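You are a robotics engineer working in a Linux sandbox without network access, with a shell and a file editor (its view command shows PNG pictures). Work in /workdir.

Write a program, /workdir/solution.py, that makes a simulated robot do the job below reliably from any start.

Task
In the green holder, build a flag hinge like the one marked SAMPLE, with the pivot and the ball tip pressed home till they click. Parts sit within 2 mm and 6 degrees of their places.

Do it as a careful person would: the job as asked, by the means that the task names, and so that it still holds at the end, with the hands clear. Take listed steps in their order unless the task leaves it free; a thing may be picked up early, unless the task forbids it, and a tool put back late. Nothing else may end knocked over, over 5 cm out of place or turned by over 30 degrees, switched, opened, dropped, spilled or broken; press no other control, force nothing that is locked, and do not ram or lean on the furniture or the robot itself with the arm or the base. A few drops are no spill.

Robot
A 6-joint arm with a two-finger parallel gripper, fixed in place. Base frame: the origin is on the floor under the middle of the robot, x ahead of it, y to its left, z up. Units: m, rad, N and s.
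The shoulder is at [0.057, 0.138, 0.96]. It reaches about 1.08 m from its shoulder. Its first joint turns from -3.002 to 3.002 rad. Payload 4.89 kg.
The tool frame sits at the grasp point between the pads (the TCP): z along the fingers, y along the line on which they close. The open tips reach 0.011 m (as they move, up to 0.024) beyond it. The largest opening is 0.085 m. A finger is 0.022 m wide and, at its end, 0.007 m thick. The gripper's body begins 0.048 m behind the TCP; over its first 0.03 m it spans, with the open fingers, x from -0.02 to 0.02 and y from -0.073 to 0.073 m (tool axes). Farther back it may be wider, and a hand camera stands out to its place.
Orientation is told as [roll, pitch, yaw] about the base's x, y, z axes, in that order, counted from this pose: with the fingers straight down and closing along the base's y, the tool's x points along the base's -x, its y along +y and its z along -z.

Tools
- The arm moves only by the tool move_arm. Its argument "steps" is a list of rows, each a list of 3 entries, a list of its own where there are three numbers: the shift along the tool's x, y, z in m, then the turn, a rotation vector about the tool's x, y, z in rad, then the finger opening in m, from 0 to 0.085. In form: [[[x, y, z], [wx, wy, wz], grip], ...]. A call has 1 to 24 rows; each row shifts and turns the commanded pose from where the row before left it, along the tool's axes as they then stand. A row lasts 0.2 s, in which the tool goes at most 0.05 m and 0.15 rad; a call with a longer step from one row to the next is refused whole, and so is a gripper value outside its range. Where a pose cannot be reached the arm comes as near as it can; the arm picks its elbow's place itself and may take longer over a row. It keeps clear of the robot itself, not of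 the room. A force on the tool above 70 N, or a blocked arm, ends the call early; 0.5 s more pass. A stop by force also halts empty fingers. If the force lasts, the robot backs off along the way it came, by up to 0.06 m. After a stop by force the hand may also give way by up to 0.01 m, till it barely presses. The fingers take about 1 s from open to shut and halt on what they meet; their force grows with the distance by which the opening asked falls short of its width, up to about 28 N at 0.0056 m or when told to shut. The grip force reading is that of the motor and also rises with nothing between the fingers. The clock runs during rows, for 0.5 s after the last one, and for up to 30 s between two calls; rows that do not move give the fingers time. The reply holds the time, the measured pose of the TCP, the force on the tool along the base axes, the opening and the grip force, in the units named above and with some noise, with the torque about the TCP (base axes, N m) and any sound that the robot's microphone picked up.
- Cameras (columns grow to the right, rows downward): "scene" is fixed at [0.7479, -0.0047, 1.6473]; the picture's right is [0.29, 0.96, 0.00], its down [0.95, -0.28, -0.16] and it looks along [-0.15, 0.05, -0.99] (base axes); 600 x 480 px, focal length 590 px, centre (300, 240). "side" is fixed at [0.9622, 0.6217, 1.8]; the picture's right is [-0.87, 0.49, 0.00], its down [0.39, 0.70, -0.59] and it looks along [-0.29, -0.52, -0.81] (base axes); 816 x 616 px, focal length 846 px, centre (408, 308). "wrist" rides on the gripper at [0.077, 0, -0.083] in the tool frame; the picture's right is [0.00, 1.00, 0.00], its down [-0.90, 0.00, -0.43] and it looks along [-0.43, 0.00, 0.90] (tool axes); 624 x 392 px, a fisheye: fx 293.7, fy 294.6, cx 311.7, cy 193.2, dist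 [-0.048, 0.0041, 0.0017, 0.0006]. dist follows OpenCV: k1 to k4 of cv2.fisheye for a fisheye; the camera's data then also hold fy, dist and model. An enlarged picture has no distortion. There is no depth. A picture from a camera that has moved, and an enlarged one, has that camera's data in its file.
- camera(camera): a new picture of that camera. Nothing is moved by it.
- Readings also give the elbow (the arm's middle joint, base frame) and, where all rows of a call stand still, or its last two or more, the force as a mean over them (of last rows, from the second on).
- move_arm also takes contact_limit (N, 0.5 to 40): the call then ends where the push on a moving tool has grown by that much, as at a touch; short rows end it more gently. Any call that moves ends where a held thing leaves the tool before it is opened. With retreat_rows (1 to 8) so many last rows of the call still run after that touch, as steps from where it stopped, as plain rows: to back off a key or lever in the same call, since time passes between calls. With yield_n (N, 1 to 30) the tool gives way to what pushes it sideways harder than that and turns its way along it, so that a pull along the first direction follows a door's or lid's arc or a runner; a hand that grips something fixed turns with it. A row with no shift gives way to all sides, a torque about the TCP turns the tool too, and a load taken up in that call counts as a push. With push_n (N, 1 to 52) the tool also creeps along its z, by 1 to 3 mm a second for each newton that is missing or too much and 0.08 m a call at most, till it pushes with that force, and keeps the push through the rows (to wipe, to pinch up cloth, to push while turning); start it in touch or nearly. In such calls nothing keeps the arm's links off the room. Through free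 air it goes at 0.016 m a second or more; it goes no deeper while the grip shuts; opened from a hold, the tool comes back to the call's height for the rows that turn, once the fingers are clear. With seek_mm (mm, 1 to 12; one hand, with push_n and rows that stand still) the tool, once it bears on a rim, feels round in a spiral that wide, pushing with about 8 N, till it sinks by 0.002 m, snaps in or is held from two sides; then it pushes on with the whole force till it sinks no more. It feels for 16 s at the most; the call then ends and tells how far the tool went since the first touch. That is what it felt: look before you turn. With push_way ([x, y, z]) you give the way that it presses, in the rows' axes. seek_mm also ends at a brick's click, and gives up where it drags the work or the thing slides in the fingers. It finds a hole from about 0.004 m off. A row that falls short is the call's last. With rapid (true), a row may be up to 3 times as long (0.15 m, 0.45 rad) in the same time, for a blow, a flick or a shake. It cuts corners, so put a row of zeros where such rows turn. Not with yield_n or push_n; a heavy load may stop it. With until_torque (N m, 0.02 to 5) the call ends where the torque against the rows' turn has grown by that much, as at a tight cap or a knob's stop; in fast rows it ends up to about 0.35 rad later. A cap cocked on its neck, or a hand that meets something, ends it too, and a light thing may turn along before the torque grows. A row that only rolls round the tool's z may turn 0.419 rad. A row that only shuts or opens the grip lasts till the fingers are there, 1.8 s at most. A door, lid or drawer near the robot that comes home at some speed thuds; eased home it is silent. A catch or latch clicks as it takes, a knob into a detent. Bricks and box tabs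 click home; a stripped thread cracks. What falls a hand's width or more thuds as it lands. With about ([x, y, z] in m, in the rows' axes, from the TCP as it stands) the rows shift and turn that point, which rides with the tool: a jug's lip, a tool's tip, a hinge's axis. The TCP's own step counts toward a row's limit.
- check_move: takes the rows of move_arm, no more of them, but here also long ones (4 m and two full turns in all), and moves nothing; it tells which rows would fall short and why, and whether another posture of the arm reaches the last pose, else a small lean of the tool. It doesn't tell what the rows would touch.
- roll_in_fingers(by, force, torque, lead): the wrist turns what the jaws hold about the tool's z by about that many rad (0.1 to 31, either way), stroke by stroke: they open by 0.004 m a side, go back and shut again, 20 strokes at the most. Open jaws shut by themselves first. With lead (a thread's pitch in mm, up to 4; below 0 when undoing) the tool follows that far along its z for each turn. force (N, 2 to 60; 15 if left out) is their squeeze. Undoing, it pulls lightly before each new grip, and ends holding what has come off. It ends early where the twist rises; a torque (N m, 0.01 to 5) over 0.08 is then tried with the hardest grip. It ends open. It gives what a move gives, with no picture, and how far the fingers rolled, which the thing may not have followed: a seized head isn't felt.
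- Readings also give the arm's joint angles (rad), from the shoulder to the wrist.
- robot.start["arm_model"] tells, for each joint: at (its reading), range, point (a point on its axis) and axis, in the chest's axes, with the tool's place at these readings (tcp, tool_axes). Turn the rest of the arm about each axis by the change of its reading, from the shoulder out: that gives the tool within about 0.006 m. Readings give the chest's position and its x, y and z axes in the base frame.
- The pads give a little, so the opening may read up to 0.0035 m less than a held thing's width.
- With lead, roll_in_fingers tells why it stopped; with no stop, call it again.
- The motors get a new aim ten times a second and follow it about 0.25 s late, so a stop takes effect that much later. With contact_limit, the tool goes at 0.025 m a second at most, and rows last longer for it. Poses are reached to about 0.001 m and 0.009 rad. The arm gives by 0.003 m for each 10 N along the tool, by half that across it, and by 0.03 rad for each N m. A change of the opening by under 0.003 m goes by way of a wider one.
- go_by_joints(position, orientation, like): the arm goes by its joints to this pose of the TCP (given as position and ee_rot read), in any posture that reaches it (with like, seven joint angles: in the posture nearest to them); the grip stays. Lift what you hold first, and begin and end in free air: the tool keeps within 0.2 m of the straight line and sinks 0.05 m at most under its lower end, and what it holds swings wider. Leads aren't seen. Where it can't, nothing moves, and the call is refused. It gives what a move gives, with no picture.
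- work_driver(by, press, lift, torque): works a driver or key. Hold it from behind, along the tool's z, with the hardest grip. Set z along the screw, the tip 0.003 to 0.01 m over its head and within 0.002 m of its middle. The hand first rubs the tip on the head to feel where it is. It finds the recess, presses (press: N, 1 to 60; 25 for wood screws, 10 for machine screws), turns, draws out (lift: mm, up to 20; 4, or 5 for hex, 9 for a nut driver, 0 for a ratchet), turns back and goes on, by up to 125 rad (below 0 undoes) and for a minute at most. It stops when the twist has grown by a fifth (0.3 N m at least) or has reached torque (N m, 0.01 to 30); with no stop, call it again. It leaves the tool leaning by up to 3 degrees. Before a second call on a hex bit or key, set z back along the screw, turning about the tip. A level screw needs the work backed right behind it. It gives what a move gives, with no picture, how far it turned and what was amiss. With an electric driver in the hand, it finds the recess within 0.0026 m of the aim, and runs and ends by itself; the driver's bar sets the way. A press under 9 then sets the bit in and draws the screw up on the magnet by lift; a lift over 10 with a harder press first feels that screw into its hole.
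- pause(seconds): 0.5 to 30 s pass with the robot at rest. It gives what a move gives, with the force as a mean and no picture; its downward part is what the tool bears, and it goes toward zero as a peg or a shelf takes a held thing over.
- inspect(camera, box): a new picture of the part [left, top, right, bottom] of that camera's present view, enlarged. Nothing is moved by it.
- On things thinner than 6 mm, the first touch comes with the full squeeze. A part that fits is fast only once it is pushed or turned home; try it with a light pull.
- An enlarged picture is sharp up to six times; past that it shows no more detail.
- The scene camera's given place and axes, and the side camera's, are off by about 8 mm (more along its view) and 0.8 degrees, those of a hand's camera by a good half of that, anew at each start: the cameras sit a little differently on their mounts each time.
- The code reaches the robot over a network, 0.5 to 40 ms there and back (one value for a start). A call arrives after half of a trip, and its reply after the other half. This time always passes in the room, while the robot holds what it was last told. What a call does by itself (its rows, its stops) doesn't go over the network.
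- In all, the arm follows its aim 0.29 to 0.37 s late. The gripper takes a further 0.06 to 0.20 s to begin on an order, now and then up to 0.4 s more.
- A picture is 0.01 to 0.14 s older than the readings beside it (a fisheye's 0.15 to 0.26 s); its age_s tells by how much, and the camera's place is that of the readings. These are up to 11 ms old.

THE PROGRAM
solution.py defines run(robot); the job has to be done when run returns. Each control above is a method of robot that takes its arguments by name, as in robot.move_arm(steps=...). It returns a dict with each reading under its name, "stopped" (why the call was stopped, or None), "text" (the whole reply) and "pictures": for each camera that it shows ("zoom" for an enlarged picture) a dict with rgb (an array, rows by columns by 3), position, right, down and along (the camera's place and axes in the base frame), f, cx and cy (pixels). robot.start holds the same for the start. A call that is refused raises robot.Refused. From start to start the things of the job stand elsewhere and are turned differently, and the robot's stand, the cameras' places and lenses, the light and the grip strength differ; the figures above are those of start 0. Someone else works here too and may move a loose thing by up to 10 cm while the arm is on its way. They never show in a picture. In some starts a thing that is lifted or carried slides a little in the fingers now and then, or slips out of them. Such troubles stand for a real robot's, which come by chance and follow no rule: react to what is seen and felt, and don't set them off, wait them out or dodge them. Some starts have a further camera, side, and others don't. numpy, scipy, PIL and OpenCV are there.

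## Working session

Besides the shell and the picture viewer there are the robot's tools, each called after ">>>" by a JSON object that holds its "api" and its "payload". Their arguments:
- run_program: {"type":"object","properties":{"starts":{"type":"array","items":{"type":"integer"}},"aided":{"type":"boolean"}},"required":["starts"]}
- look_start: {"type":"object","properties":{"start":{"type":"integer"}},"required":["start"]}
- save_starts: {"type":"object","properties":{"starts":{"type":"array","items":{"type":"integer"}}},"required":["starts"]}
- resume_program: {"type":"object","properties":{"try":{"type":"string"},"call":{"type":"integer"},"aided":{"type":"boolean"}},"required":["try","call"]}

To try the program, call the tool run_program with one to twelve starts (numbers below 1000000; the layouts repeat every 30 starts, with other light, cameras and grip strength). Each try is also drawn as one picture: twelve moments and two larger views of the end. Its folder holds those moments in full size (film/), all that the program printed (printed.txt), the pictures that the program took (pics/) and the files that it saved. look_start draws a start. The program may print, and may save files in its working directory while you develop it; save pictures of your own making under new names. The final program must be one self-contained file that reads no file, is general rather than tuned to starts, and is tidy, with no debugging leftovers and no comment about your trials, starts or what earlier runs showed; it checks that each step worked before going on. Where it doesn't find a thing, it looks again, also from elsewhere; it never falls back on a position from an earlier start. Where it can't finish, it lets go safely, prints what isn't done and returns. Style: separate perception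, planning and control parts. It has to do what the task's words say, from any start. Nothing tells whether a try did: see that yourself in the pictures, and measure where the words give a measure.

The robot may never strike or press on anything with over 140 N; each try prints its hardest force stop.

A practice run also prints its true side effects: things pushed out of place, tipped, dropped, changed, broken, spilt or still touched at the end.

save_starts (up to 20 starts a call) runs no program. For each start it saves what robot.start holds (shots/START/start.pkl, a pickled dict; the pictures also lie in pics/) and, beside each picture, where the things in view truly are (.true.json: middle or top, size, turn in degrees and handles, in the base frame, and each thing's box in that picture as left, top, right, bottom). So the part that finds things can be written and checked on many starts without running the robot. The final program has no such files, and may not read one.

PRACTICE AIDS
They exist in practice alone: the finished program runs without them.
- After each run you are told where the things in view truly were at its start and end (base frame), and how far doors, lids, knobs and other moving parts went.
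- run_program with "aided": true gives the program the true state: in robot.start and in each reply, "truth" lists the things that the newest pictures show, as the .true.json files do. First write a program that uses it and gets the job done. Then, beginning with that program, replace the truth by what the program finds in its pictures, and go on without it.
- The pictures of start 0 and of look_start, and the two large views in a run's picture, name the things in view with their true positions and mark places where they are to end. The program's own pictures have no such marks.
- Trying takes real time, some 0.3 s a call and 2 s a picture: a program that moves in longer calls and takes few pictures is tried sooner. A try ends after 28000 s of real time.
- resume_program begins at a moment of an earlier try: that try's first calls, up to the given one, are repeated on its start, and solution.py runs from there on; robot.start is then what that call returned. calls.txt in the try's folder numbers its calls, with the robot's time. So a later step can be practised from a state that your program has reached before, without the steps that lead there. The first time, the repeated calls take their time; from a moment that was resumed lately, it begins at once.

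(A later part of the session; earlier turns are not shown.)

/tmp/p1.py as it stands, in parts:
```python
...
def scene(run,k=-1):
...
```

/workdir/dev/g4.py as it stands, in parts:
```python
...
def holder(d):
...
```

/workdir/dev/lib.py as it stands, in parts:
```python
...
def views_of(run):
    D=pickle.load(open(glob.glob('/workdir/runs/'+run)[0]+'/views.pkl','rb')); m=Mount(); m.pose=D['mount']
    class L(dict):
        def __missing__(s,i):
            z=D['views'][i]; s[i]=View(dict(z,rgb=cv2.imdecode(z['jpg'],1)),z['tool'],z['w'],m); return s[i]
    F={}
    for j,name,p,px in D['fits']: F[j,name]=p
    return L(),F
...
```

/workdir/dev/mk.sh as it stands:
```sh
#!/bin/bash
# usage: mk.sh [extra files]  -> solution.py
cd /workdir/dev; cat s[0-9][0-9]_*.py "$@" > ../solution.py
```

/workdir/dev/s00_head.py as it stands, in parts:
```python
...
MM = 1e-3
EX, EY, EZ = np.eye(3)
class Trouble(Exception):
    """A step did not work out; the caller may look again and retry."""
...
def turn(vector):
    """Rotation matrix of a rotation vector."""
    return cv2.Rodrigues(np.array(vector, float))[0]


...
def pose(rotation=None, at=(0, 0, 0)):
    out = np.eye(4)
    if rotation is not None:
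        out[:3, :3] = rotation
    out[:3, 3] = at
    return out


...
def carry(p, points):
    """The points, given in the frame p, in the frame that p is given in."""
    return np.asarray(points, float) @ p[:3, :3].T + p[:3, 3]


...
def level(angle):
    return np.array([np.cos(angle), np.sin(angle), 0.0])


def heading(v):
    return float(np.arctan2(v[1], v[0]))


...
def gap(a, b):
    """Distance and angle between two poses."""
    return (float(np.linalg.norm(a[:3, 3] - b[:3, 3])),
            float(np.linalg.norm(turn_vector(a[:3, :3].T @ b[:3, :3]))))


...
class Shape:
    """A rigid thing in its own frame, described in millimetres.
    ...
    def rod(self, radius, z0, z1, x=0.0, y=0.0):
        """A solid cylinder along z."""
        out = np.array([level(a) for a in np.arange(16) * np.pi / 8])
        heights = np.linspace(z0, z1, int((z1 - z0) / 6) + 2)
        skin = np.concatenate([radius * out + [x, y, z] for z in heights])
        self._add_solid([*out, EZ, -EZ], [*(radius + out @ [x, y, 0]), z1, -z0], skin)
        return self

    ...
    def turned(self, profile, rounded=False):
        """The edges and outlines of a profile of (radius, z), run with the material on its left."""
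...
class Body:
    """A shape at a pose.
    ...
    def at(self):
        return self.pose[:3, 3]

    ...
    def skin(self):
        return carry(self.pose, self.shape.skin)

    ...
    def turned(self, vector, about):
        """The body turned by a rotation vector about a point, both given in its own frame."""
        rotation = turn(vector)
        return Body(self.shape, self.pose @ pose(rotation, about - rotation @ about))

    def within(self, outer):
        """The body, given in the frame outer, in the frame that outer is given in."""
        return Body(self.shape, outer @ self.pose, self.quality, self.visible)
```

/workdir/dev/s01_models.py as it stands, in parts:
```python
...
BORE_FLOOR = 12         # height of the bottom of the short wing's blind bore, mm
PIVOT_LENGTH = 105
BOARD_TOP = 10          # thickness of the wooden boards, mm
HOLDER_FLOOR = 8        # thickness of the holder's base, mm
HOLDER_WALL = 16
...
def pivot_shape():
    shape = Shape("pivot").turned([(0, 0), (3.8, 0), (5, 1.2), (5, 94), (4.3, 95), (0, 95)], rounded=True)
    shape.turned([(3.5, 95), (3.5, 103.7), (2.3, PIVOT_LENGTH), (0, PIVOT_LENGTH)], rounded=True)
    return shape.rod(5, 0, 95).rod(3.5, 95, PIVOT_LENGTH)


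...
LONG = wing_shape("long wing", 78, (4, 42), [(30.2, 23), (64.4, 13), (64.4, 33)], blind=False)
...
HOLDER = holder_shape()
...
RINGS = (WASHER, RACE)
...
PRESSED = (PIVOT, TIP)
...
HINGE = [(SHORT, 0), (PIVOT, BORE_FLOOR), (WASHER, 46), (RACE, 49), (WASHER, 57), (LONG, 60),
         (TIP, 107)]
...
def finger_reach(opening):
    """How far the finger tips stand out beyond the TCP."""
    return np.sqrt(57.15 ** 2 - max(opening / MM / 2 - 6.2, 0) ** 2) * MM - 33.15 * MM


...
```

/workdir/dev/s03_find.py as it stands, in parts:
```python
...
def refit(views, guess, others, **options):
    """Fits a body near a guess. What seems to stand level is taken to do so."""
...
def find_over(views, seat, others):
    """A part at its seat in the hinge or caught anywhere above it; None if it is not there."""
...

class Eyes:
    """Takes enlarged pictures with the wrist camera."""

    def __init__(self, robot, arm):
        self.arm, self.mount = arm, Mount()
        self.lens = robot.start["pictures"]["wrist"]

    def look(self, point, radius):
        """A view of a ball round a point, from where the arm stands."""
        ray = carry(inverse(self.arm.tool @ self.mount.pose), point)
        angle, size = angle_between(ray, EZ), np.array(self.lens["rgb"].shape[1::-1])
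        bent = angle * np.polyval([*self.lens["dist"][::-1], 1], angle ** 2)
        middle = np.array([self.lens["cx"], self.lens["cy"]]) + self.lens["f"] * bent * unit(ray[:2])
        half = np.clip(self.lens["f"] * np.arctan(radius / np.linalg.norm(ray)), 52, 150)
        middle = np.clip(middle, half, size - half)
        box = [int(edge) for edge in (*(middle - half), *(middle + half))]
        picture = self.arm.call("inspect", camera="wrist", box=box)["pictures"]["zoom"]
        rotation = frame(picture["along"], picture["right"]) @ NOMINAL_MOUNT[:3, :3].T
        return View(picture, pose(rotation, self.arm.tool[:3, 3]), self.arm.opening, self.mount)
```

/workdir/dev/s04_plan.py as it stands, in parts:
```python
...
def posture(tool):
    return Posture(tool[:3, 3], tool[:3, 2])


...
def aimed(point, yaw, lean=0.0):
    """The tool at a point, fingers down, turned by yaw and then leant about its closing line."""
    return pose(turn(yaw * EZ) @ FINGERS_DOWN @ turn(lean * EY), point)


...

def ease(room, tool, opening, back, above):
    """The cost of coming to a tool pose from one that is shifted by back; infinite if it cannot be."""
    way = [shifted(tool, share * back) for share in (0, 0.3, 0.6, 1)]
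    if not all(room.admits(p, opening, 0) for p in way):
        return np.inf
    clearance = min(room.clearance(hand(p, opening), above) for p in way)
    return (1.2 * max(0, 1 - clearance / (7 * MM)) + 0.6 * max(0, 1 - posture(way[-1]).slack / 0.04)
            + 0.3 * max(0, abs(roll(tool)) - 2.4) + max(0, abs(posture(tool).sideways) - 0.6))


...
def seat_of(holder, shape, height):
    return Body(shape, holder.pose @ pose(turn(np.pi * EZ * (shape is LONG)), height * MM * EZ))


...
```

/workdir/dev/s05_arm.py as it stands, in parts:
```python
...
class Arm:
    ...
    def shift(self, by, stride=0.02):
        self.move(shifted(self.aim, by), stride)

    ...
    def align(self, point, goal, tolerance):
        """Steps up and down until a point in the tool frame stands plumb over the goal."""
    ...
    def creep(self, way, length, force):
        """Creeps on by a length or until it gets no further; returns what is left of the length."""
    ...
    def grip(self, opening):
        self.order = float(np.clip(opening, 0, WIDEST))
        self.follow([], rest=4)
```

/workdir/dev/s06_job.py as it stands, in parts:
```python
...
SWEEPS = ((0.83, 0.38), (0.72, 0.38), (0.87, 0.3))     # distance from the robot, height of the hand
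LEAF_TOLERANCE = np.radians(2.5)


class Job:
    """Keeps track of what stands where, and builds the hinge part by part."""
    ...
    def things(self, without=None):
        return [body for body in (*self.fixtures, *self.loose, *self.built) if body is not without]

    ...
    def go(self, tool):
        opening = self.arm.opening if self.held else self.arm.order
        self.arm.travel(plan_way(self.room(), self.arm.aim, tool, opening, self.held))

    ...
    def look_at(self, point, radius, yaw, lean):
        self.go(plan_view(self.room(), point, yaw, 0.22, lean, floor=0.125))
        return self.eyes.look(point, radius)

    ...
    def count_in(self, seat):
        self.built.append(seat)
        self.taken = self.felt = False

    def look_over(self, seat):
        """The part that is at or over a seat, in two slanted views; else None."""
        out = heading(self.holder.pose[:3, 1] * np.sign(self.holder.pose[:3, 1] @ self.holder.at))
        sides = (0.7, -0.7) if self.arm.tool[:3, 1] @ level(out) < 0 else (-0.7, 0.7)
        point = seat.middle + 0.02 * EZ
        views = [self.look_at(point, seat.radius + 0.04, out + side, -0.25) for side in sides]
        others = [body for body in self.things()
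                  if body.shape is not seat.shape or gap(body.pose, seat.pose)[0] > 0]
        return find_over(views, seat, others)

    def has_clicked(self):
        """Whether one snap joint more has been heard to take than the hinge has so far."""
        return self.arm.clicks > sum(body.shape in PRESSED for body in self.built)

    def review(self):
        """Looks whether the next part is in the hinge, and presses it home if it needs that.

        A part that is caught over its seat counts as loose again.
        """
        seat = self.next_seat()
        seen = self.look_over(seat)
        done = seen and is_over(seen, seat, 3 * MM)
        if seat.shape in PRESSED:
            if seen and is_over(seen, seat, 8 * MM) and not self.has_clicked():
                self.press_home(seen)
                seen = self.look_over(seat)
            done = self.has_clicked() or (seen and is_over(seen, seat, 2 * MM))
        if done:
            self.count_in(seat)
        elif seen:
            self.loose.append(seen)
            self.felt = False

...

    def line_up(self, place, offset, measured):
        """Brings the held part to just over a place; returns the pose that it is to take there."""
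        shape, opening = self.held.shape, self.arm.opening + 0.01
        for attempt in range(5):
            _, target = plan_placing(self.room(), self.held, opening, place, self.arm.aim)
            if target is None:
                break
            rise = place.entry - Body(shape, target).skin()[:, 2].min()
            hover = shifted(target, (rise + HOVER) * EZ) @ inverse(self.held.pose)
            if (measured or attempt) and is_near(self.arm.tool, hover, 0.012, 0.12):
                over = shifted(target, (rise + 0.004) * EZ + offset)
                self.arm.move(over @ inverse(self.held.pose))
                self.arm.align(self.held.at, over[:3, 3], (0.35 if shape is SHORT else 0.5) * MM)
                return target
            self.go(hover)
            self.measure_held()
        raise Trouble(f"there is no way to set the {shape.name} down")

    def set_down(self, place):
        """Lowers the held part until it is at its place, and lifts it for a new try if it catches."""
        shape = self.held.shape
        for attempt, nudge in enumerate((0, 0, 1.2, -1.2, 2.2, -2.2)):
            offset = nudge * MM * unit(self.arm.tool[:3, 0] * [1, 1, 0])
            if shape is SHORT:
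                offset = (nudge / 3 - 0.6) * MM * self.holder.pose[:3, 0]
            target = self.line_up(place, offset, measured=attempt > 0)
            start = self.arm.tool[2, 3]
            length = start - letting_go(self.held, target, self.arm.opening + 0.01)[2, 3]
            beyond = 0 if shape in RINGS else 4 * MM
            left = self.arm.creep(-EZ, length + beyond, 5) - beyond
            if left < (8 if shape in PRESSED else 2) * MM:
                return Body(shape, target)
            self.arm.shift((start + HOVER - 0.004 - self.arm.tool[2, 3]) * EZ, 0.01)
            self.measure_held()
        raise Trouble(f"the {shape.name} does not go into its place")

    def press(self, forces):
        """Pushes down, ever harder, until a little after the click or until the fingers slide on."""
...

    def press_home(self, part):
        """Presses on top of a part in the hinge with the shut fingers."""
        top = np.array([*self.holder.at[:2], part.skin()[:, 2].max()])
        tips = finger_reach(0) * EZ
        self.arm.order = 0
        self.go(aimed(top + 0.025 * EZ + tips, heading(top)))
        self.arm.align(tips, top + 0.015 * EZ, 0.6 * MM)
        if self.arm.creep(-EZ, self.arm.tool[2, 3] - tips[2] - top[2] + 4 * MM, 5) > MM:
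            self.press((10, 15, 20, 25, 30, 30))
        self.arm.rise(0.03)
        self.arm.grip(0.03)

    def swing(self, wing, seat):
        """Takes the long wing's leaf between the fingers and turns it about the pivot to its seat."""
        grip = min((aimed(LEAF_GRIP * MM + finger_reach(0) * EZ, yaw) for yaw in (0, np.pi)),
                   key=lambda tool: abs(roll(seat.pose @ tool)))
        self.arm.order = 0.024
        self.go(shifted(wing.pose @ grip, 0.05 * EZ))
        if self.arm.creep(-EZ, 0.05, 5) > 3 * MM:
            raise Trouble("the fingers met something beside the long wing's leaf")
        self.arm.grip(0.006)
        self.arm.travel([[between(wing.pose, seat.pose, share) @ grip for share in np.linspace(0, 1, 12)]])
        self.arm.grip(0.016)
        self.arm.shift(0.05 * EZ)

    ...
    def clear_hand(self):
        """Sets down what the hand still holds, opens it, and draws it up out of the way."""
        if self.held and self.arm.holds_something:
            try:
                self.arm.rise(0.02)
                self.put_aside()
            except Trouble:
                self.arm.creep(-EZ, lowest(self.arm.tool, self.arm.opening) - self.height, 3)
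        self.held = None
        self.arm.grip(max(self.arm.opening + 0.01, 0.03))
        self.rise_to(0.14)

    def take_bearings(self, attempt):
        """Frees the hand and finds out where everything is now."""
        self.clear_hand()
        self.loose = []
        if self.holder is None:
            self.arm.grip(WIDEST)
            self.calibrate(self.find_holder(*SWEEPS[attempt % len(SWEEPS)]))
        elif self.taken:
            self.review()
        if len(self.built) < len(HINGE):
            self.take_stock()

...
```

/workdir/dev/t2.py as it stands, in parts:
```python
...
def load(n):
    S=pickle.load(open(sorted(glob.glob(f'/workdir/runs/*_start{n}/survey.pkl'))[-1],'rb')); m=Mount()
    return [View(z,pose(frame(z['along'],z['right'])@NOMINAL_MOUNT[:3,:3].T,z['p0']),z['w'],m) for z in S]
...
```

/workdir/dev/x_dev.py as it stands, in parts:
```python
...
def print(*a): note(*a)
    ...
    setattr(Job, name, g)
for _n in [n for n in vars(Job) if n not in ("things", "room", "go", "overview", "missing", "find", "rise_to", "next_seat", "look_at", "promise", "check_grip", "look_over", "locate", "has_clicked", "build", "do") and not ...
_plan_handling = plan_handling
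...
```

View /workdir/pics/a.png

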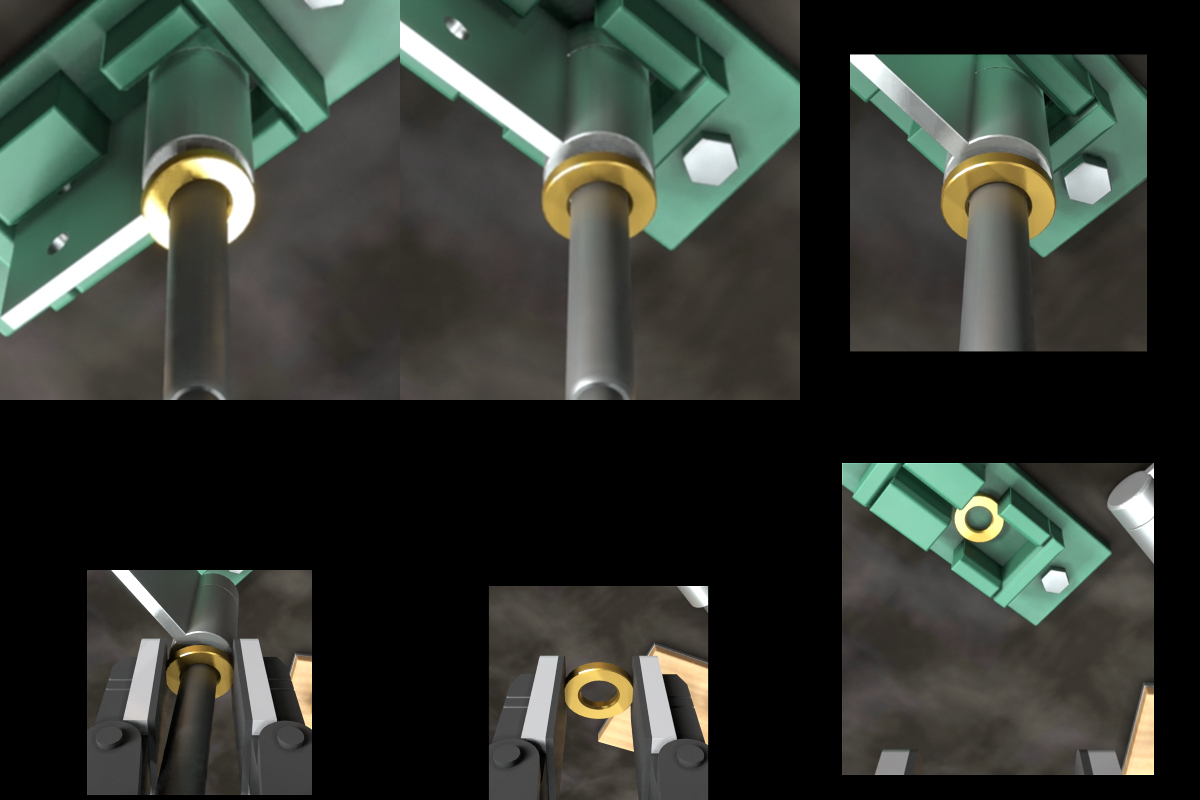

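```bash
cd /workdir/dev; grep -n -B14 -A1 "the held thing left the tool; the commanded pose is now the measured one {" ../runs/032_start363/log.txt | grep -E "#|pick_up|plan" | grep -v view | sed -E "s/\{'stopped.*'heard'/{heard/; s/; the commanded pose is now the measured one//" | cut -c1-170; grep -n "thud" ../runs/032_start363/log.txt | cut -c1-60; grep -n -B12 -A3 "no free way" ../runs/032_start611/log.txt | grep -v view | head -20 | cut -c1-170
```

```text
319-   #170 t349.1 [5]  p[678.4, -108.3, 829.9] F[0.19, 0.06, -0.28] w0.0519 g0.0  
323-> pick_up long wing [676.4, -103.9, 749.7] ax [0.03, -0.059, 0.998] yaw -59.1 q 0.82
324-   #172 t354.0 [4]  p[678.6, -108.1, 823.8] F[-0.06, -0.09, -0.28] w0.0315 g0.1  
325-   #173 t357.1 [12] push_n=5 p[678.5, -107.5, 800.2] F[0.16, -0.1, -0.3] w0.0315 g0.0  
326-   #174 t358.1 [2] push_n=5 p[678.4, -106.5, 796.3] F[0.15, 0.23, 0.24] w0.0315 g0.0  
327-   #175 t359.2 [2] push_n=2.5 p[678.2, -106.7, 795.3] F[-0.18, 0.02, 0.02] w0.0315 g0.1  
328-   #176 t360.2 [2] push_n=2.5 p[678.2, -106.5, 793.1] F[0.05, -0.2, 0.08] w0.0315 g0.1  
329-   #177 t362.1 [4]  p[678.2, -106.5, 793.1] F[0.17, -0.16, 0.09] w0.02 g23.0  
330-   #178 t364.1 [7]  p[678.4, -105.9, 828.2] F[0.0, 0.03, -1.62] w0.02 g22.4  
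333:   #179 t368.3 [24]  p[723.0, -93.4, 903.7] F[1.1, -0.6, -0.6] w0.0 g18.7 stopped in row 14: the held thing left the tool {'stopped in row 14': 'the held thing left t
459-      plan bench cost 2.67 snug True tool z [0.19, -0.5, -0.85] y [-0.91, 0.23, -0.34] 2.6s
461-   #237 t585.1 [6]  p[708.4, 262.8, 815.4] F[0.04, 0.07, -0.15] w0.0443 g0.1  
465-> pick_up long wing [711.9, 201.7, 760.5] ax [0.245, 0.969, 0.005] yaw -14.2 q 0.87
466-   #239 t588.7 [4]  p[709.2, 257.3, 805.2] F[-0.14, -0.1, 0.02] w0.0243 g0.1  
467-   #240 t591.8 [12] push_n=5 p[714.2, 245.6, 784.9] F[0.01, -0.07, -0.15] w0.0243 g0.1  
468-   #241 t592.8 [2] push_n=2.5 p[714.3, 244.7, 783.7] F[-0.03, 0.04, -0.02] w0.0243 g0.0  
469-   #242 t593.8 [2] push_n=2.5 p[714.8, 243.7, 781.5] F[0.14, 0.01, -0.05] w0.0243 g0.1  
470-   #243 t594.9 [2] push_n=2.5 p[715.5, 242.9, 780.6] F[-0.24, -0.16, 1.29] w0.0243 g0.0  
471-   #244 t596.5 [4]  p[715.4, 243.1, 781.5] F[-0.34, 0.2, 4.25] w0.0198 g22.8  
472:   #245 t598.6 [7]  p[715.2, 243.2, 814.6] F[0.0, 0.5, -0.37] w0.0002 g18.3 stopped in row 7: the held thing left the tool {'stopped in row 7': 'the held thing left t
608-   #310 t771.2 [5]  p[732.5, 22.8, 827.9] F[0.25, 0.17, -0.27] w0.0523 g0.1  
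611-> pick_up ball tip [733.8, 23.6, 761.9] ax [0.002, 0.001, 1.0] yaw -91.9 q 0.64
612-   #312 t773.1 [4]  p[734.4, 23.3, 823.5] F[-0.02, -0.08, -0.15] w0.0322 g0.1  
613-   #313 t776.5 [14] push_n=5 p[733.8, 23.6, 795.1] F[0.1, 0.11, -0.25] w0.0322 g0.1  
614-   #314 t777.6 [2] push_n=5 p[733.7, 23.5, 790.8] F[0.14, -0.16, -0.1] w0.0322 g0.1  
615-   #315 t778.6 [2] push_n=2.5 p[733.9, 23.4, 788.5] F[0.02, -0.16, -0.05] w0.0322 g0.1  
616-   #316 t780.6 [4]  p[733.8, 23.4, 788.6] F[-0.01, 0.09, 0.07] w0.0197 g23.2  
617-   #317 t782.9 [8]  p[733.4, 24.2, 835.4] F[-0.18, -0.05, -0.64] w0.0197 g22.7  
620:   #318 t786.4 [14]  p[810.2, -66.9, 934.4] F[0.33, 0.17, 0.07] w0.0 g18.8 stopped in row 13: the held thing left the tool {'heard': 'thud', 'stopped in row 13': 'the
620:   #318 t786.4 [14]  p[810.2, -66.9, 934.4] F[0.33, 0.17
625:   #319 t788.3 [4]  p[810.3, -66.8, 934.4] F[0.09, 0.05,
350-   #192 t398.1 [4]  p[824.1, -146.0, 803.4] F[0.09, 0.24, -0.16] w0.0251 g0.0  
351-   #193 t399.5 [4]  p[824.1, -145.9, 804.2] F[-0.18, -0.16, 0.03] w0.0251 g0.1  
352-   #194 t401.0 [4]  p[824.1, -145.9, 804.2] F[0.17, 0.09, 0.1] w0.0251 g0.0  
353-   #195 t402.4 [4]  p[824.2, -145.1, 805.3] F[-0.15, 0.23, -0.16] w0.0251 g0.1  
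354-   #196 t405.3 [11] push_n=5 p[817.1, -139.6, 783.6] F[0.21, -0.35, -0.14] w0.0251 g0.2  
355-   #197 t406.3 [2] push_n=2.5 p[816.3, -139.5, 781.9] F[0.19, -0.25, -0.4] w0.0251 g0.0  
356-   #198 t407.4 [2] push_n=2.5 p[815.7, -138.4, 780.3] F[0.17, -0.05, 0.47] w0.0253 g0.3  
357-   #199 t408.4 [2] push_n=2.5 p[815.7, -138.5, 780.2] F[-0.75, 0.78, 2.14] w0.0253 g0.5  
358-   #200 t410.2 [4]  p[816.1, -139.2, 782.2] F[1.04, -0.35, 5.55] w0.0198 g35.7  
359-   #201 t412.3 [7]  p[814.5, -137.8, 814.5] F[-0.09, 0.03, -1.63] w0.0198 g35.5  
360-> set_down
361-> line_up
362:!! no free way for the arm
363:Mishap: no free way for the arm.
364-> take_bearings
365-> clear_hand
366-   #202 t417.8 [5]  p[815.2, -136.6, 834.2] F[-0.24, 0.0, -1.46] w0.0198 g36.0  
```

View /workdir/runs/032_start363/film.png

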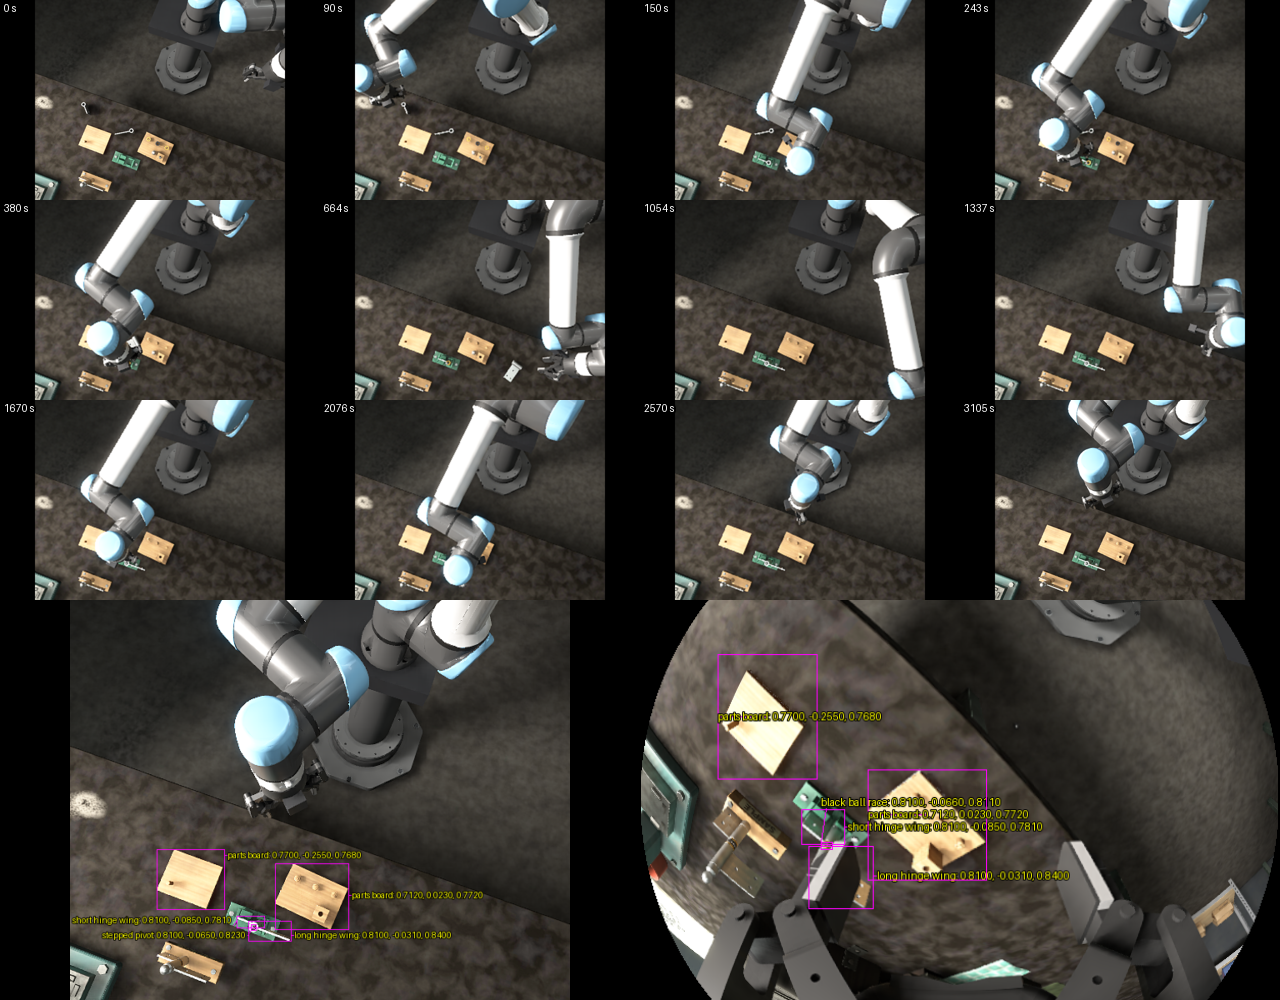

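```bash
cd /workdir/dev; cat > /tmp/k2.py <<'E'
exec(open('/tmp/p1.py').read().split("if __name__")[0])
# reach of an upright hand over the hinge
for x,y in ((0.91,0.135),(0.96,0.085),(0.96,-0.065),(0.96,0.135)):
    print(x,y,[ (z,[round(posture(aimed(np.array([x,y,z]),heading([x,y]),l)).slack*1e3) for l in (0,-0.1,0.1)]) for z in (0.91,0.925,0.945)])
# how well the short wing shows in later review views
out=[]
for rn in sorted(glob.glob('/workdir/runs/03[012]_start*'))[::2]+['/workdir/runs/032_start394']:
    rn=rn.split('/')[-1]; V,F=views_of(rn); B=scene(rn,0); H=B[0]
    L=open(f'/workdir/runs/{rn}/log.txt').read()
    row=[]
    for m in list(re.finditer(r'find_over \[(\d+), (\d+)\] (NONE)? ([a-z ]+) \[',L))[:6]:
        n={'short wing':1,'pivot':2,'washer':3,'ball race':4,'long wing':6,'ball tip':7}[m[4]]
        built=[seat_of(H,*h) for h in HINGE[:n]]
        row.append(round(refit([V[int(m[1])],V[int(m[2])]],built[0],[H]+built[1:]).quality,2))
    print(rn,row)
E
python /tmp/k2.py; cd ../runs; for f in 02[6-9]_start*/log.txt 03*_start*/log.txt; do awk -v f=$f '/^> set_down/{n=0} /^> pick_up/{p=$3" "$4} /^> line_up/{n++; if(n==2) print f, p}' $f; done
```

```text
0.91 0.135 [(0.91, [43, 69, 16]), (0.925, [39, 65, 12]), (0.945, [33, 59, 7])]
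0.96 0.085 [(0.91, [0, 26, -26]), (0.925, [-4, 22, -30]), (0.945, [-9, 17, -35])]
0.96 -0.065 [(0.91, [2, 28, -25]), (0.925, [-2, 24, -28]), (0.945, [-7, 19, -34])]
0.96 0.135 [(0.91, [-6, 20, -32]), (0.925, [-9, 16, -36]), (0.945, [-15, 11, -41])]
030_start132 [0.68, 0.72, 0.71, 0.76, 0.77, 0.62]
030_start134 [0.72, 0.7, 0.75, 0.74, 0.65, 0.56]
030_start136 [0.81, 0.8, 0.69, 0.83, 0.8, 0.71]
030_start138 [0.78, 0.78, 0.81, 0.82, 0.8, 0.69]
030_start140 [0.8, 0.74, 0.8, 0.8, 0.79, 0.67]
031_start142 [0.74, 0.71, 0.75, 0.78, 0.76, 0.62]
031_start144 [0.74, 0.67, 0.69, 0.73, 0.71, 0.76]
031_start146 [0.75, 0.75, 0.73, 0.7, 0.74, 0.69]
031_start148 [0.81, 0.75, 0.78, 0.79, 0.77, 0.67]
032_start301 [0.78, 0.73, 0.78, 0.79, 0.78, 0.66]
032_start363 [0.81, 0.77, 0.81, 0.8, 0.83, 0.7]
032_start425 [0.72, 0.74, 0.8, 0.83, 0.81, 0.61]
032_start487 [0.78, 0.77, 0.79, 0.83, 0.79, 0.7]
032_start549 [0.77, 0.73, 0.76, 0.69, 0.71, 0.61]
032_start611 [0.75, 0.76, 0.79, 0.79, 0.76, 0.69]
032_start394 [0.73, 0.71, 0.77, 0.17, 0.19, 0.22]
027_start125/log.txt pivot [876.8,
027_start126/log.txt short wing
027_start131/log.txt short wing
031_start149/log.txt short wing
032_start611/log.txt short wing
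```

```bash
cd /workdir/dev; python - <<'E'
def edit(p,*pairs):
    s=open(p).read()
    for old,new in pairs:
        assert s.count(old)==1,(p,old); s=s.replace(old,new)
    open(p,'w').write(s)
edit('s01_models.py',
('PIVOT_LENGTH = 105\n','PIVOT_LENGTH = 105\nSHAFT = 95              # length of the pivot\'s thick part, mm\n'),
('''    shape = Shape("pivot").turned([(0, 0), (3.8, 0), (5, 1.2), (5, 94), (4.3, 95), (0, 95)], rounded=True)
    shape.turned([(3.5, 95), (3.5, 103.7), (2.3, PIVOT_LENGTH), (0, PIVOT_LENGTH)], rounded=True)
    return shape.rod(5, 0, 95).rod(3.5, 95, PIVOT_LENGTH)
''','''    shape = Shape("pivot").rod(5, 0, SHAFT).rod(3.5, SHAFT, PIVOT_LENGTH)
    shape.turned([(0, 0), (3.8, 0), (5, 1.2), (5, SHAFT - 1), (4.3, SHAFT), (0, SHAFT)], rounded=True)
    return shape.turned([(3.5, SHAFT), (3.5, 103.7), (2.3, PIVOT_LENGTH), (0, PIVOT_LENGTH)], rounded=True)
'''))
edit('s03_find.py',
('''class Eyes:''','''def is_threaded(part, holder):
    """Whether a part sits on the pivot's shaft. If lifted, it may jam and take the whole hinge along."""
    off = part.at - holder.at
    return (part.shape in (*RINGS, LONG) and np.hypot(*off[:2]) < 4 * MM
            and off[2] < (BORE_FLOOR + SHAFT - 2) * MM)


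class Eyes:'''))
edit('s04_plan.py',
('''def ease(room, tool, opening, back, above):''','''def poised(point, opening):
    """The tool pose with the finger tips at a point, as upright as the reach allows."""
    tools = [aimed(point, heading(point), -0.03 * step) @ pose(None, -finger_reach(opening) * EZ)
             for step in range(8)]
    return next(filter(reachable, tools), tools[0])


def ease(room, tool, opening, back, above):'''))
s=open('s06_job.py').read()
old_press=s[s.index("    def press_home(self, part):"):s.index("    def swing(self, wing, seat):")]
old_look=s[s.index("    def look_over(self, seat):"):s.index("    def has_clicked(self):")]
edit('s06_job.py',
('LEAF_TOLERANCE = np.radians(2.5)\n','LEAF_TOLERANCE = np.radians(2.5)\nSTRADDLE = 0.0125       # a finger opening that lets the pivot pass, but nothing that is threaded on it\n'),
(old_look,'''    def views_of(self, seat):
        """Two slanted views of a seat and of the space over it."""
        out = heading(self.holder.pose[:3, 1] * np.sign(self.holder.pose[:3, 1] @ self.holder.at))
        sides = (0.7, -0.7) if self.arm.tool[:3, 1] @ level(out) < 0 else (-0.7, 0.7)
        point = seat.middle + 0.02 * EZ
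        return [self.look_at(point, seat.radius + 0.04, out + side, -0.25) for side in sides]

    def look_over(self, seat):
        """The part that is at or over a seat; else None."""
        others = [body for body in self.things()
                  if body.shape is not seat.shape or gap(body.pose, seat.pose)[0] > 0]
        return find_over(self.views_of(seat), seat, others)

    def check_base(self):
        """Makes sure that the short wing still stands in the holder; alone, it can be put back."""
        wing = self.built[0]
        if refit(self.views_of(wing), wing, self.things(without=wing)).quality < 0.35:
            if len(self.built) == 1:
                self.built, self.taken, self.felt = [], False, False
            raise Trouble("the short wing is no longer in the holder")

'''),
('''        A part that is caught over its seat counts as loose again.''','''        A part that is caught on top of the hinge counts as loose again.'''),
('''                self.press_home(seen)
''','''                self.press_home(seen, seat)
'''),
('''        if done:
            self.count_in(seat)
''','''        elif seen and not done and is_threaded(seen, self.holder):
            done = self.press_home(seen, seat)
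            if not done:
                raise Trouble(f"the {seat.shape.name} sticks on the pivot")
        if done:
            self.count_in(seat)
'''),
(old_press,'''    def press_home(self, part, seat):
        """Presses on a part in the hinge with the finger tips; returns whether they got it to its seat."""
        opening, forces = (0, (10, 15, 20, 25, 30, 30)) if part.shape in PRESSED else (STRADDLE, (5, 10, 15))
        top = np.array([*self.holder.at[:2], max(body.skin()[:, 2].max() for body in (part, *self.built))])
        tips, end = finger_reach(opening) * EZ, seat.skin()[:, 2].max()
        self.arm.order = opening
        self.go(poised(top + 0.02 * EZ, opening))
        self.arm.align(tips, top + 0.015 * EZ, 0.6 * MM)
        start = self.arm.tool[2, 3]
        if self.arm.creep(-EZ, carry(self.arm.tool, tips)[2] - end + 3 * MM, 5) > MM:
            self.press(forces)
        left = carry(self.arm.tool, tips)[2] - end
        self.arm.shift(4 * MM * EZ)
        self.arm.grip(0.03)
        self.arm.shift((start - self.arm.tool[2, 3]) * EZ)
        return abs(left) < 2 * MM

'''),
('''            if left < (8 if shape in PRESSED else 2) * MM:
''','''            if left < (8 if shape in PRESSED else 2) * MM or self.holds_threaded():
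'''),
('''    def line_up(self, place, offset, measured):''','''    def holds_threaded(self):
        return is_threaded(self.held.within(self.arm.tool), self.holder)

    def line_up(self, place, offset, measured):'''),
('''        if self.held and self.arm.holds_something:
''','''        if self.held and self.arm.holds_something and not self.holds_threaded():
'''),
('''        elif self.taken:
            self.review()
''','''        if self.built:
            self.check_base()
        if self.taken:
            self.review()
'''))
E
sed -i 's/"look_over", "locate"/"look_over", "views_of", "holds_threaded", "locate"/' x_dev.py
cat > x_tamp.py <<'E'

# dev test: takes every threaded part for stuck, and presses pivot and tip with the finger tips only
_io = is_over
def is_over(part, seat, height):
    return False if seat.shape in (*RINGS, LONG) else _io(part, seat, height)
_pr = Job.press
def _pr2(s, forces):
    if forces[0] != 8: _pr(s, forces)
Job.press = _pr2
E
./mk.sh x_dev.py x_tamp.py; awk 'length>110{print FILENAME": "FNR": "length}' s0*.py; grep -n "views_of" lib.py | head -2
```

```text
14:def views_of(run):
```

>>> {"api": "run_program", "payload": {"starts": [193,180]}}

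```text
start 193: the program ran to its end; ended at 662 s after 324 calls; force stops 0; side effects: none; picture: runs/033_start193/film.png
truly, at the start (base frame, m): short hinge wing middle [0.823, -0.071, 0.783], turned 66.0 degrees; brass washer middle [0.798, 0.265, 0.771], turned -88.0 degrees; black ball race middle [0.799, 0.219, 0.774], turned -88.0 degrees; brass washer middle [0.801, 0.173, 0.771], turned -88.0 degrees; long hinge wing middle [0.961, -0.125, 0.772], turned 84.0 degrees; stepped pivot middle [0.847, 0.256, 0.812], turned -88.0 degrees; ball tip middle [0.849, 0.191, 0.775], turned -88.0 degrees
truly, at the end (base frame, m): short hinge wing middle [0.96, 0.065, 0.781], turned -90.0 degrees; brass washer middle [0.96, 0.084, 0.816], turned -88.0 degrees; black ball race middle [0.961, 0.085, 0.811], turned -97.0 degrees; brass washer middle [0.961, 0.085, 0.805], turned -63.0 degrees; long hinge wing middle [0.959, 0.119, 0.84], turned 91.0 degrees; stepped pivot middle [0.96, 0.085, 0.823], turned -105.0 degrees; ball tip middle [0.96, 0.085, 0.88], turned -103.0 degrees; parts board middle [0.848, -0.039, 0.768], turned -97.0 degrees; parts board middle [0.821, 0.22, 0.772], turned -88.0 degrees; raking hook middle [1.34, 0.229, 0.937], turned -87.0 degrees
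truly, parts that move: hinge's free leaf turns from 178 (shut) to 0 (open) degrees: -0 at the start, -0 to -0 on the way, -0 at the end
The hinge is built.

start 180: the program ran to its end; ended at 595 s after 297 calls; force stops 0; side effects: none; picture: runs/033_start180/film.png
truly, at the start (base frame, m): short hinge wing middle [0.706, -0.068, 0.773], turned 164.0 degrees; brass washer middle [0.702, 0.222, 0.771], turned -98.0 degrees; black ball race middle [0.696, 0.176, 0.774], turned -98.0 degrees; brass washer middle [0.689, 0.131, 0.771], turned -98.0 degrees; long hinge wing middle [0.743, 0.009, 0.772], turned 179.0 degrees; stepped pivot middle [0.749, 0.204, 0.812], turned -98.0 degrees; ball tip middle [0.749, 0.158, 0.775], turned 85.0 degrees; parts board middle [0.718, 0.173, 0.772], turned -98.0 degrees
truly, at the end (base frame, m): short hinge wing middle [0.86, 0.066, 0.781], turned -90.0 degrees; brass washer middle [0.86, 0.084, 0.816], turned -100.0 degrees; black ball race middle [0.86, 0.084, 0.811], turned -70.0 degrees; brass washer middle [0.859, 0.084, 0.805], turned -104.0 degrees; long hinge wing middle [0.859, 0.119, 0.84], turned 91.0 degrees; stepped pivot middle [0.86, 0.085, 0.823], turned -105.0 degrees; ball tip middle [0.86, 0.085, 0.88], turned 78.0 degrees; parts board middle [0.718, 0.173, 0.772], turned -98.0 degrees; parts board middle [0.82, -0.105, 0.768], turned -90.0 degrees; raking hook middle [1.24, 0.229, 0.937], turned -87.0 degrees
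truly, parts that move: press ram slides from 0 (shut) to 86 (open) mm: -0 at the start, -0 to -0 on the way, -0 at the end
The hinge is built.
```

```bash
cd /workdir/dev; for r in 033_start193 033_start180; do echo == $r; awk '/^> press_home/{c=1} /^> count_in/{c=0} c' ../runs/$r/log.txt | grep -E "press_home|push_n=(5|15|30) |heard|!!" | sed -E 's/ ax .*//; s/ t[0-9.]+//; s/ g[0-9.]+//' | cut -c1-120; done | head -90
```

```text
== 033_start193
> press_home pivot [960.3, 84.8, 772.0]
   #86 [8] push_n=5 p[958.7, 84.5, 901.2] F[0.11, -0.05, 0.01] w0.0003  
   #89 [6] push_n=10 p[959.4, 84.6, 898.9] F[-0.57, -0.03, 7.96] w0.0003  {'heard': 'snap'}
   #90 [6] push_n=15 p[959.5, 84.7, 898.8] F[-0.93, -0.17, 13.74] w0.0003  
> press_home washer [960.3, 85.3, 804.3]
   #133 [20] push_n=5 p[958.6, 85.3, 873.2] F[0.11, -0.07, -0.05] w0.0128  
   #134 [18] push_n=5 p[958.5, 85.1, 835.4] F[0.18, 0.02, -0.07] w0.0128  
   #135 [2] push_n=5 p[958.4, 85.7, 831.5] F[0.07, -0.04, 0.2] w0.0128  
   #137 [6] push_n=5 p[958.3, 85.7, 831.4] F[-0.26, -0.28, 4.34] w0.0128  
   #139 [6] push_n=15 p[958.5, 85.7, 831.2] F[-2.09, 0.32, 14.0] w0.0128  
> press_home ball race [960.2, 85.4, 807.6]
   #172 [20] push_n=5 p[958.2, 84.8, 874.6] F[0.2, -0.01, 0.09] w0.0117  
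   #173 [16] push_n=5 p[958.4, 85.0, 841.6] F[0.2, -0.03, -0.07] w0.0117  
   #176 [6] push_n=5 p[958.4, 85.3, 839.2] F[-0.8, -0.1, 4.72] w0.0117  
   #178 [6] push_n=15 p[958.7, 85.2, 839.1] F[-2.62, -0.03, 13.83] w0.0127  
> press_home washer [960.3, 84.9, 815.5]
   #222 [20] push_n=5 p[959.0, 84.4, 874.5] F[0.14, 0.08, 0.03] w0.0128  
   #223 [14] push_n=5 p[958.8, 84.3, 845.3] F[0.04, -0.02, 0.02] w0.0128  
   #226 [6] push_n=5 p[958.9, 84.6, 842.3] F[-0.72, -0.09, 4.97] w0.0128  
   #228 [6] push_n=15 p[959.2, 84.5, 842.0] F[-2.44, -0.22, 13.99] w0.0128  
> press_home long wing [960.2, 84.7, 818.3]
   #265 [12] push_n=5 p[958.8, 84.5, 890.2] F[0.26, 0.04, 0.07] w0.0125  
   #268 [6] push_n=5 p[958.8, 84.4, 888.2] F[-0.39, -0.29, 4.64] w0.013  
   #270 [6] push_n=15 p[959.1, 84.3, 888.1] F[-1.22, 0.18, 14.01] w0.013  
> press_home ball tip [960.6, 84.6, 871.3]
   #306 [9] push_n=5 p[958.2, 84.2, 924.7] F[0.09, -0.19, 0.88] w0.0  
   #307 [2] push_n=5 p[958.3, 84.1, 924.4] F[0.01, -0.14, 4.41] w0.0  
   #309 [6] push_n=15 p[958.7, 84.2, 918.8] F[-0.21, 0.02, 11.3] w0.0  {'heard': 'snap'}
== 033_start180
> press_home washer [859.6, 84.6, 803.5]
   #118 [20] push_n=5 p[859.7, 84.6, 873.4] F[0.02, -0.02, -0.02] w0.0127  
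   #119 [19] push_n=5 p[860.3, 84.7, 834.0] F[0.2, 0.09, -0.12] w0.0127  
   #120 [2] push_n=5 p[860.4, 84.8, 831.3] F[-0.22, 0.04, 1.4] w0.0127  
   #122 [6] push_n=5 p[860.6, 84.8, 831.2] F[-0.9, 0.15, 4.77] w0.0127  
   #124 [6] push_n=15 p[860.9, 84.9, 831.1] F[-2.67, 0.17, 14.27] w0.0127  
> press_home ball race [859.8, 84.5, 806.5]
   #160 [20] push_n=5 p[859.9, 85.3, 876.1] F[0.09, -0.16, -0.07] w0.0123  
   #161 [17] push_n=5 p[859.9, 84.8, 840.5] F[0.07, 0.01, 0.09] w0.0123  
   #164 [6] push_n=5 p[860.3, 84.8, 839.1] F[-0.6, 0.14, 4.77] w0.0123  
   #166 [6] push_n=15 p[860.4, 84.9, 839.0] F[-2.05, 0.14, 13.99] w0.0123  
> press_home washer [860.0, 84.4, 814.3]
   #199 [20] push_n=5 p[859.7, 84.5, 873.5] F[0.28, -0.05, -0.07] w0.0127  
   #200 [14] push_n=5 p[859.5, 84.7, 843.9] F[0.07, 0.1, -0.05] w0.0127  
   #203 [6] push_n=5 p[860.0, 84.6, 842.0] F[-0.69, -0.2, 4.53] w0.0127  
   #205 [6] push_n=15 p[860.5, 84.7, 841.8] F[-1.65, -0.14, 14.41] w0.0127  
> press_home long wing [860.3, 84.1, 817.2]
   #244 [14] push_n=5 p[859.3, 84.7, 889.0] F[0.09, 0.07, 0.05] w0.0127  
   #247 [6] push_n=5 p[859.3, 84.2, 887.8] F[-0.27, -0.3, 4.48] w0.0127  
   #249 [6] push_n=15 p[859.7, 84.1, 887.7] F[-1.06, -0.5, 14.26] w0.0127  
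> press_home ball tip [859.4, 84.6, 870.4]
   #279 [12] push_n=5 p[859.9, 84.6, 924.3] F[0.03, -0.1, 1.39] w0.0001  
   #280 [3] push_n=5 p[859.9, 84.6, 924.3] F[-0.17, -0.15, 5.04] w0.0001  
   #282 [6] push_n=15 p[859.8, 84.5, 918.7] F[0.01, 0.12, 11.42] w0.0001  {'heard': 'snap'}
```

```bash
cd /workdir/dev; sed -n '146,149p' ../runs/032_start394/calls.txt | cut -c1-100; python - <<'E'
import pickle,numpy as np
D=pickle.load(open('/workdir/runs/032_start394/views.pkl','rb'))
S=pickle.load(open(sorted(__import__('glob').glob('/workdir/shots/*/start.pkl'))[0],'rb'))
import re
l=[x for x in open('/workdir/runs/032_start394/log.txt') if x.startswith('      mount')][0]; print(l)
open('x_resume.py','w').write(f'''

# dev test: takes up try 032_start394 after its first washer was let go
_init = Job.__init__
def _init2(s, robot):
    if "wrist" not in robot.start.get("pictures", {{}}):
        robot.start = robot.camera(camera="wrist")
    _init(s, robot)
    s.eyes.mount.pose = np.array({D['mount'].tolist()})
    s.holder = Body(HOLDER, pose(turn(np.radians(-89.9) * EZ), [0.8102, -0.0653, 0.7584]))
    s.height = s.holder.at[2] - 0.008; s.fixtures = [s.holder]
    s.built = [seat_of(s.holder, *h) for h in HINGE[:2]]; s.taken = s.felt = True; s.arm.heard = "snap"
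Job.__init__ = _init2
''')
E
./mk.sh x_dev.py x_resume.py
```

```text
146 319.6 s move_arm
147 321.9 s move_arm
148 323.9 s move_arm
149 323.9 s inspect
      mount [-0.37  5.72 -3.64] [-0.45  0.39 -0.13] holder [810.2, -65.3, 758.4] ax [0.0, 0.001, 1.0] yaw -89.9 q 0.73
```

>>> {"api": "resume_program", "payload": {"try": "032_start394", "call": 148}}

```text
start 394: the program crashed; ended at 323 s after 1 calls; force stops 0; side effects: none; picture: runs/034_start394/film.png
truly, at the start (base frame, m): short hinge wing middle [0.638, -0.283, 0.757], turned 84.0 degrees; brass washer middle [0.78, 0.153, 0.771], turned -53.0 degrees; black ball race middle [0.808, 0.116, 0.774], turned -53.0 degrees; brass washer middle [0.835, 0.08, 0.771], turned -53.0 degrees; long hinge wing middle [0.839, -0.279, 0.772], turned 82.0 degrees; stepped pivot middle [0.826, 0.174, 0.812], turned -53.0 degrees; ball tip middle [0.865, 0.122, 0.775], turned -53.0 degrees; parts board middle [0.825, 0.13, 0.772], turned -53.0 degrees
truly, at the end (base frame, m): short hinge wing middle [0.81, -0.084, 0.781], turned -90.0 degrees; brass washer middle [0.81, -0.065, 0.805], turned -97.0 degrees; black ball race middle [0.808, 0.116, 0.774], turned -53.0 degrees; brass washer middle [0.835, 0.08, 0.771], turned -53.0 degrees; long hinge wing middle [0.839, -0.279, 0.772], turned 82.0 degrees; stepped pivot middle [0.81, -0.065, 0.823], turned -75.0 degrees; ball tip middle [0.865, 0.122, 0.775], turned -53.0 degrees; parts board middle [0.825, 0.13, 0.772], turned -53.0 degrees; parts board middle [0.715, -0.259, 0.768], turned -90.0 degrees; raking hook middle [1.19, 0.079, 0.937], turned -87.0 degrees
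truly, parts that move: press ram slides from 0 (shut) to 86 (open) mm: -0 at the start, -0 to -0 on the way, -0 at the end
Traceback (most recent call last):
  File "solution.py", line 2268, in run
    _run(_Spy(robot))
    ~~~~^^^^^^^^^^^^^
  File "solution.py", line 2179, in run
    job = Job(robot)
  File "solution.py", line 2278, in _init2
    robot.start = robot.camera(camera="wrist")
                  ~~~~~~~~~~~~^^^^^^^^^^^^^^^^
  File "solution.py", line 2212, in call
    note(f"   #{s.n} t{r.get('clock')} {name.replace('move_arm','')}[{len(kw.get('steps', []))}] {opts or ''} p{np.round(np.array(r.get('position'))*1e3,1).tolist()} F{r.get('mean force', r.get('force'))} w{r.get('gripper_width')} g{r.get('grip_force')} {r['stopped'] or ''} {extra or ''}")
                                                                                                                         ~~~~~~~~~~~~~~~~~~~~~~~~~~~^~~~
TypeError: unsupported operand type(s) for *: 'NoneType' and 'float'

During handling of the above exception, another exception occurred:

Traceback (most recent call last):
  File "solution.py", line 2271, in run
    _print(_LOG[-1][:200])
           ~~~~^^^^
IndexError: list index out of range
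```

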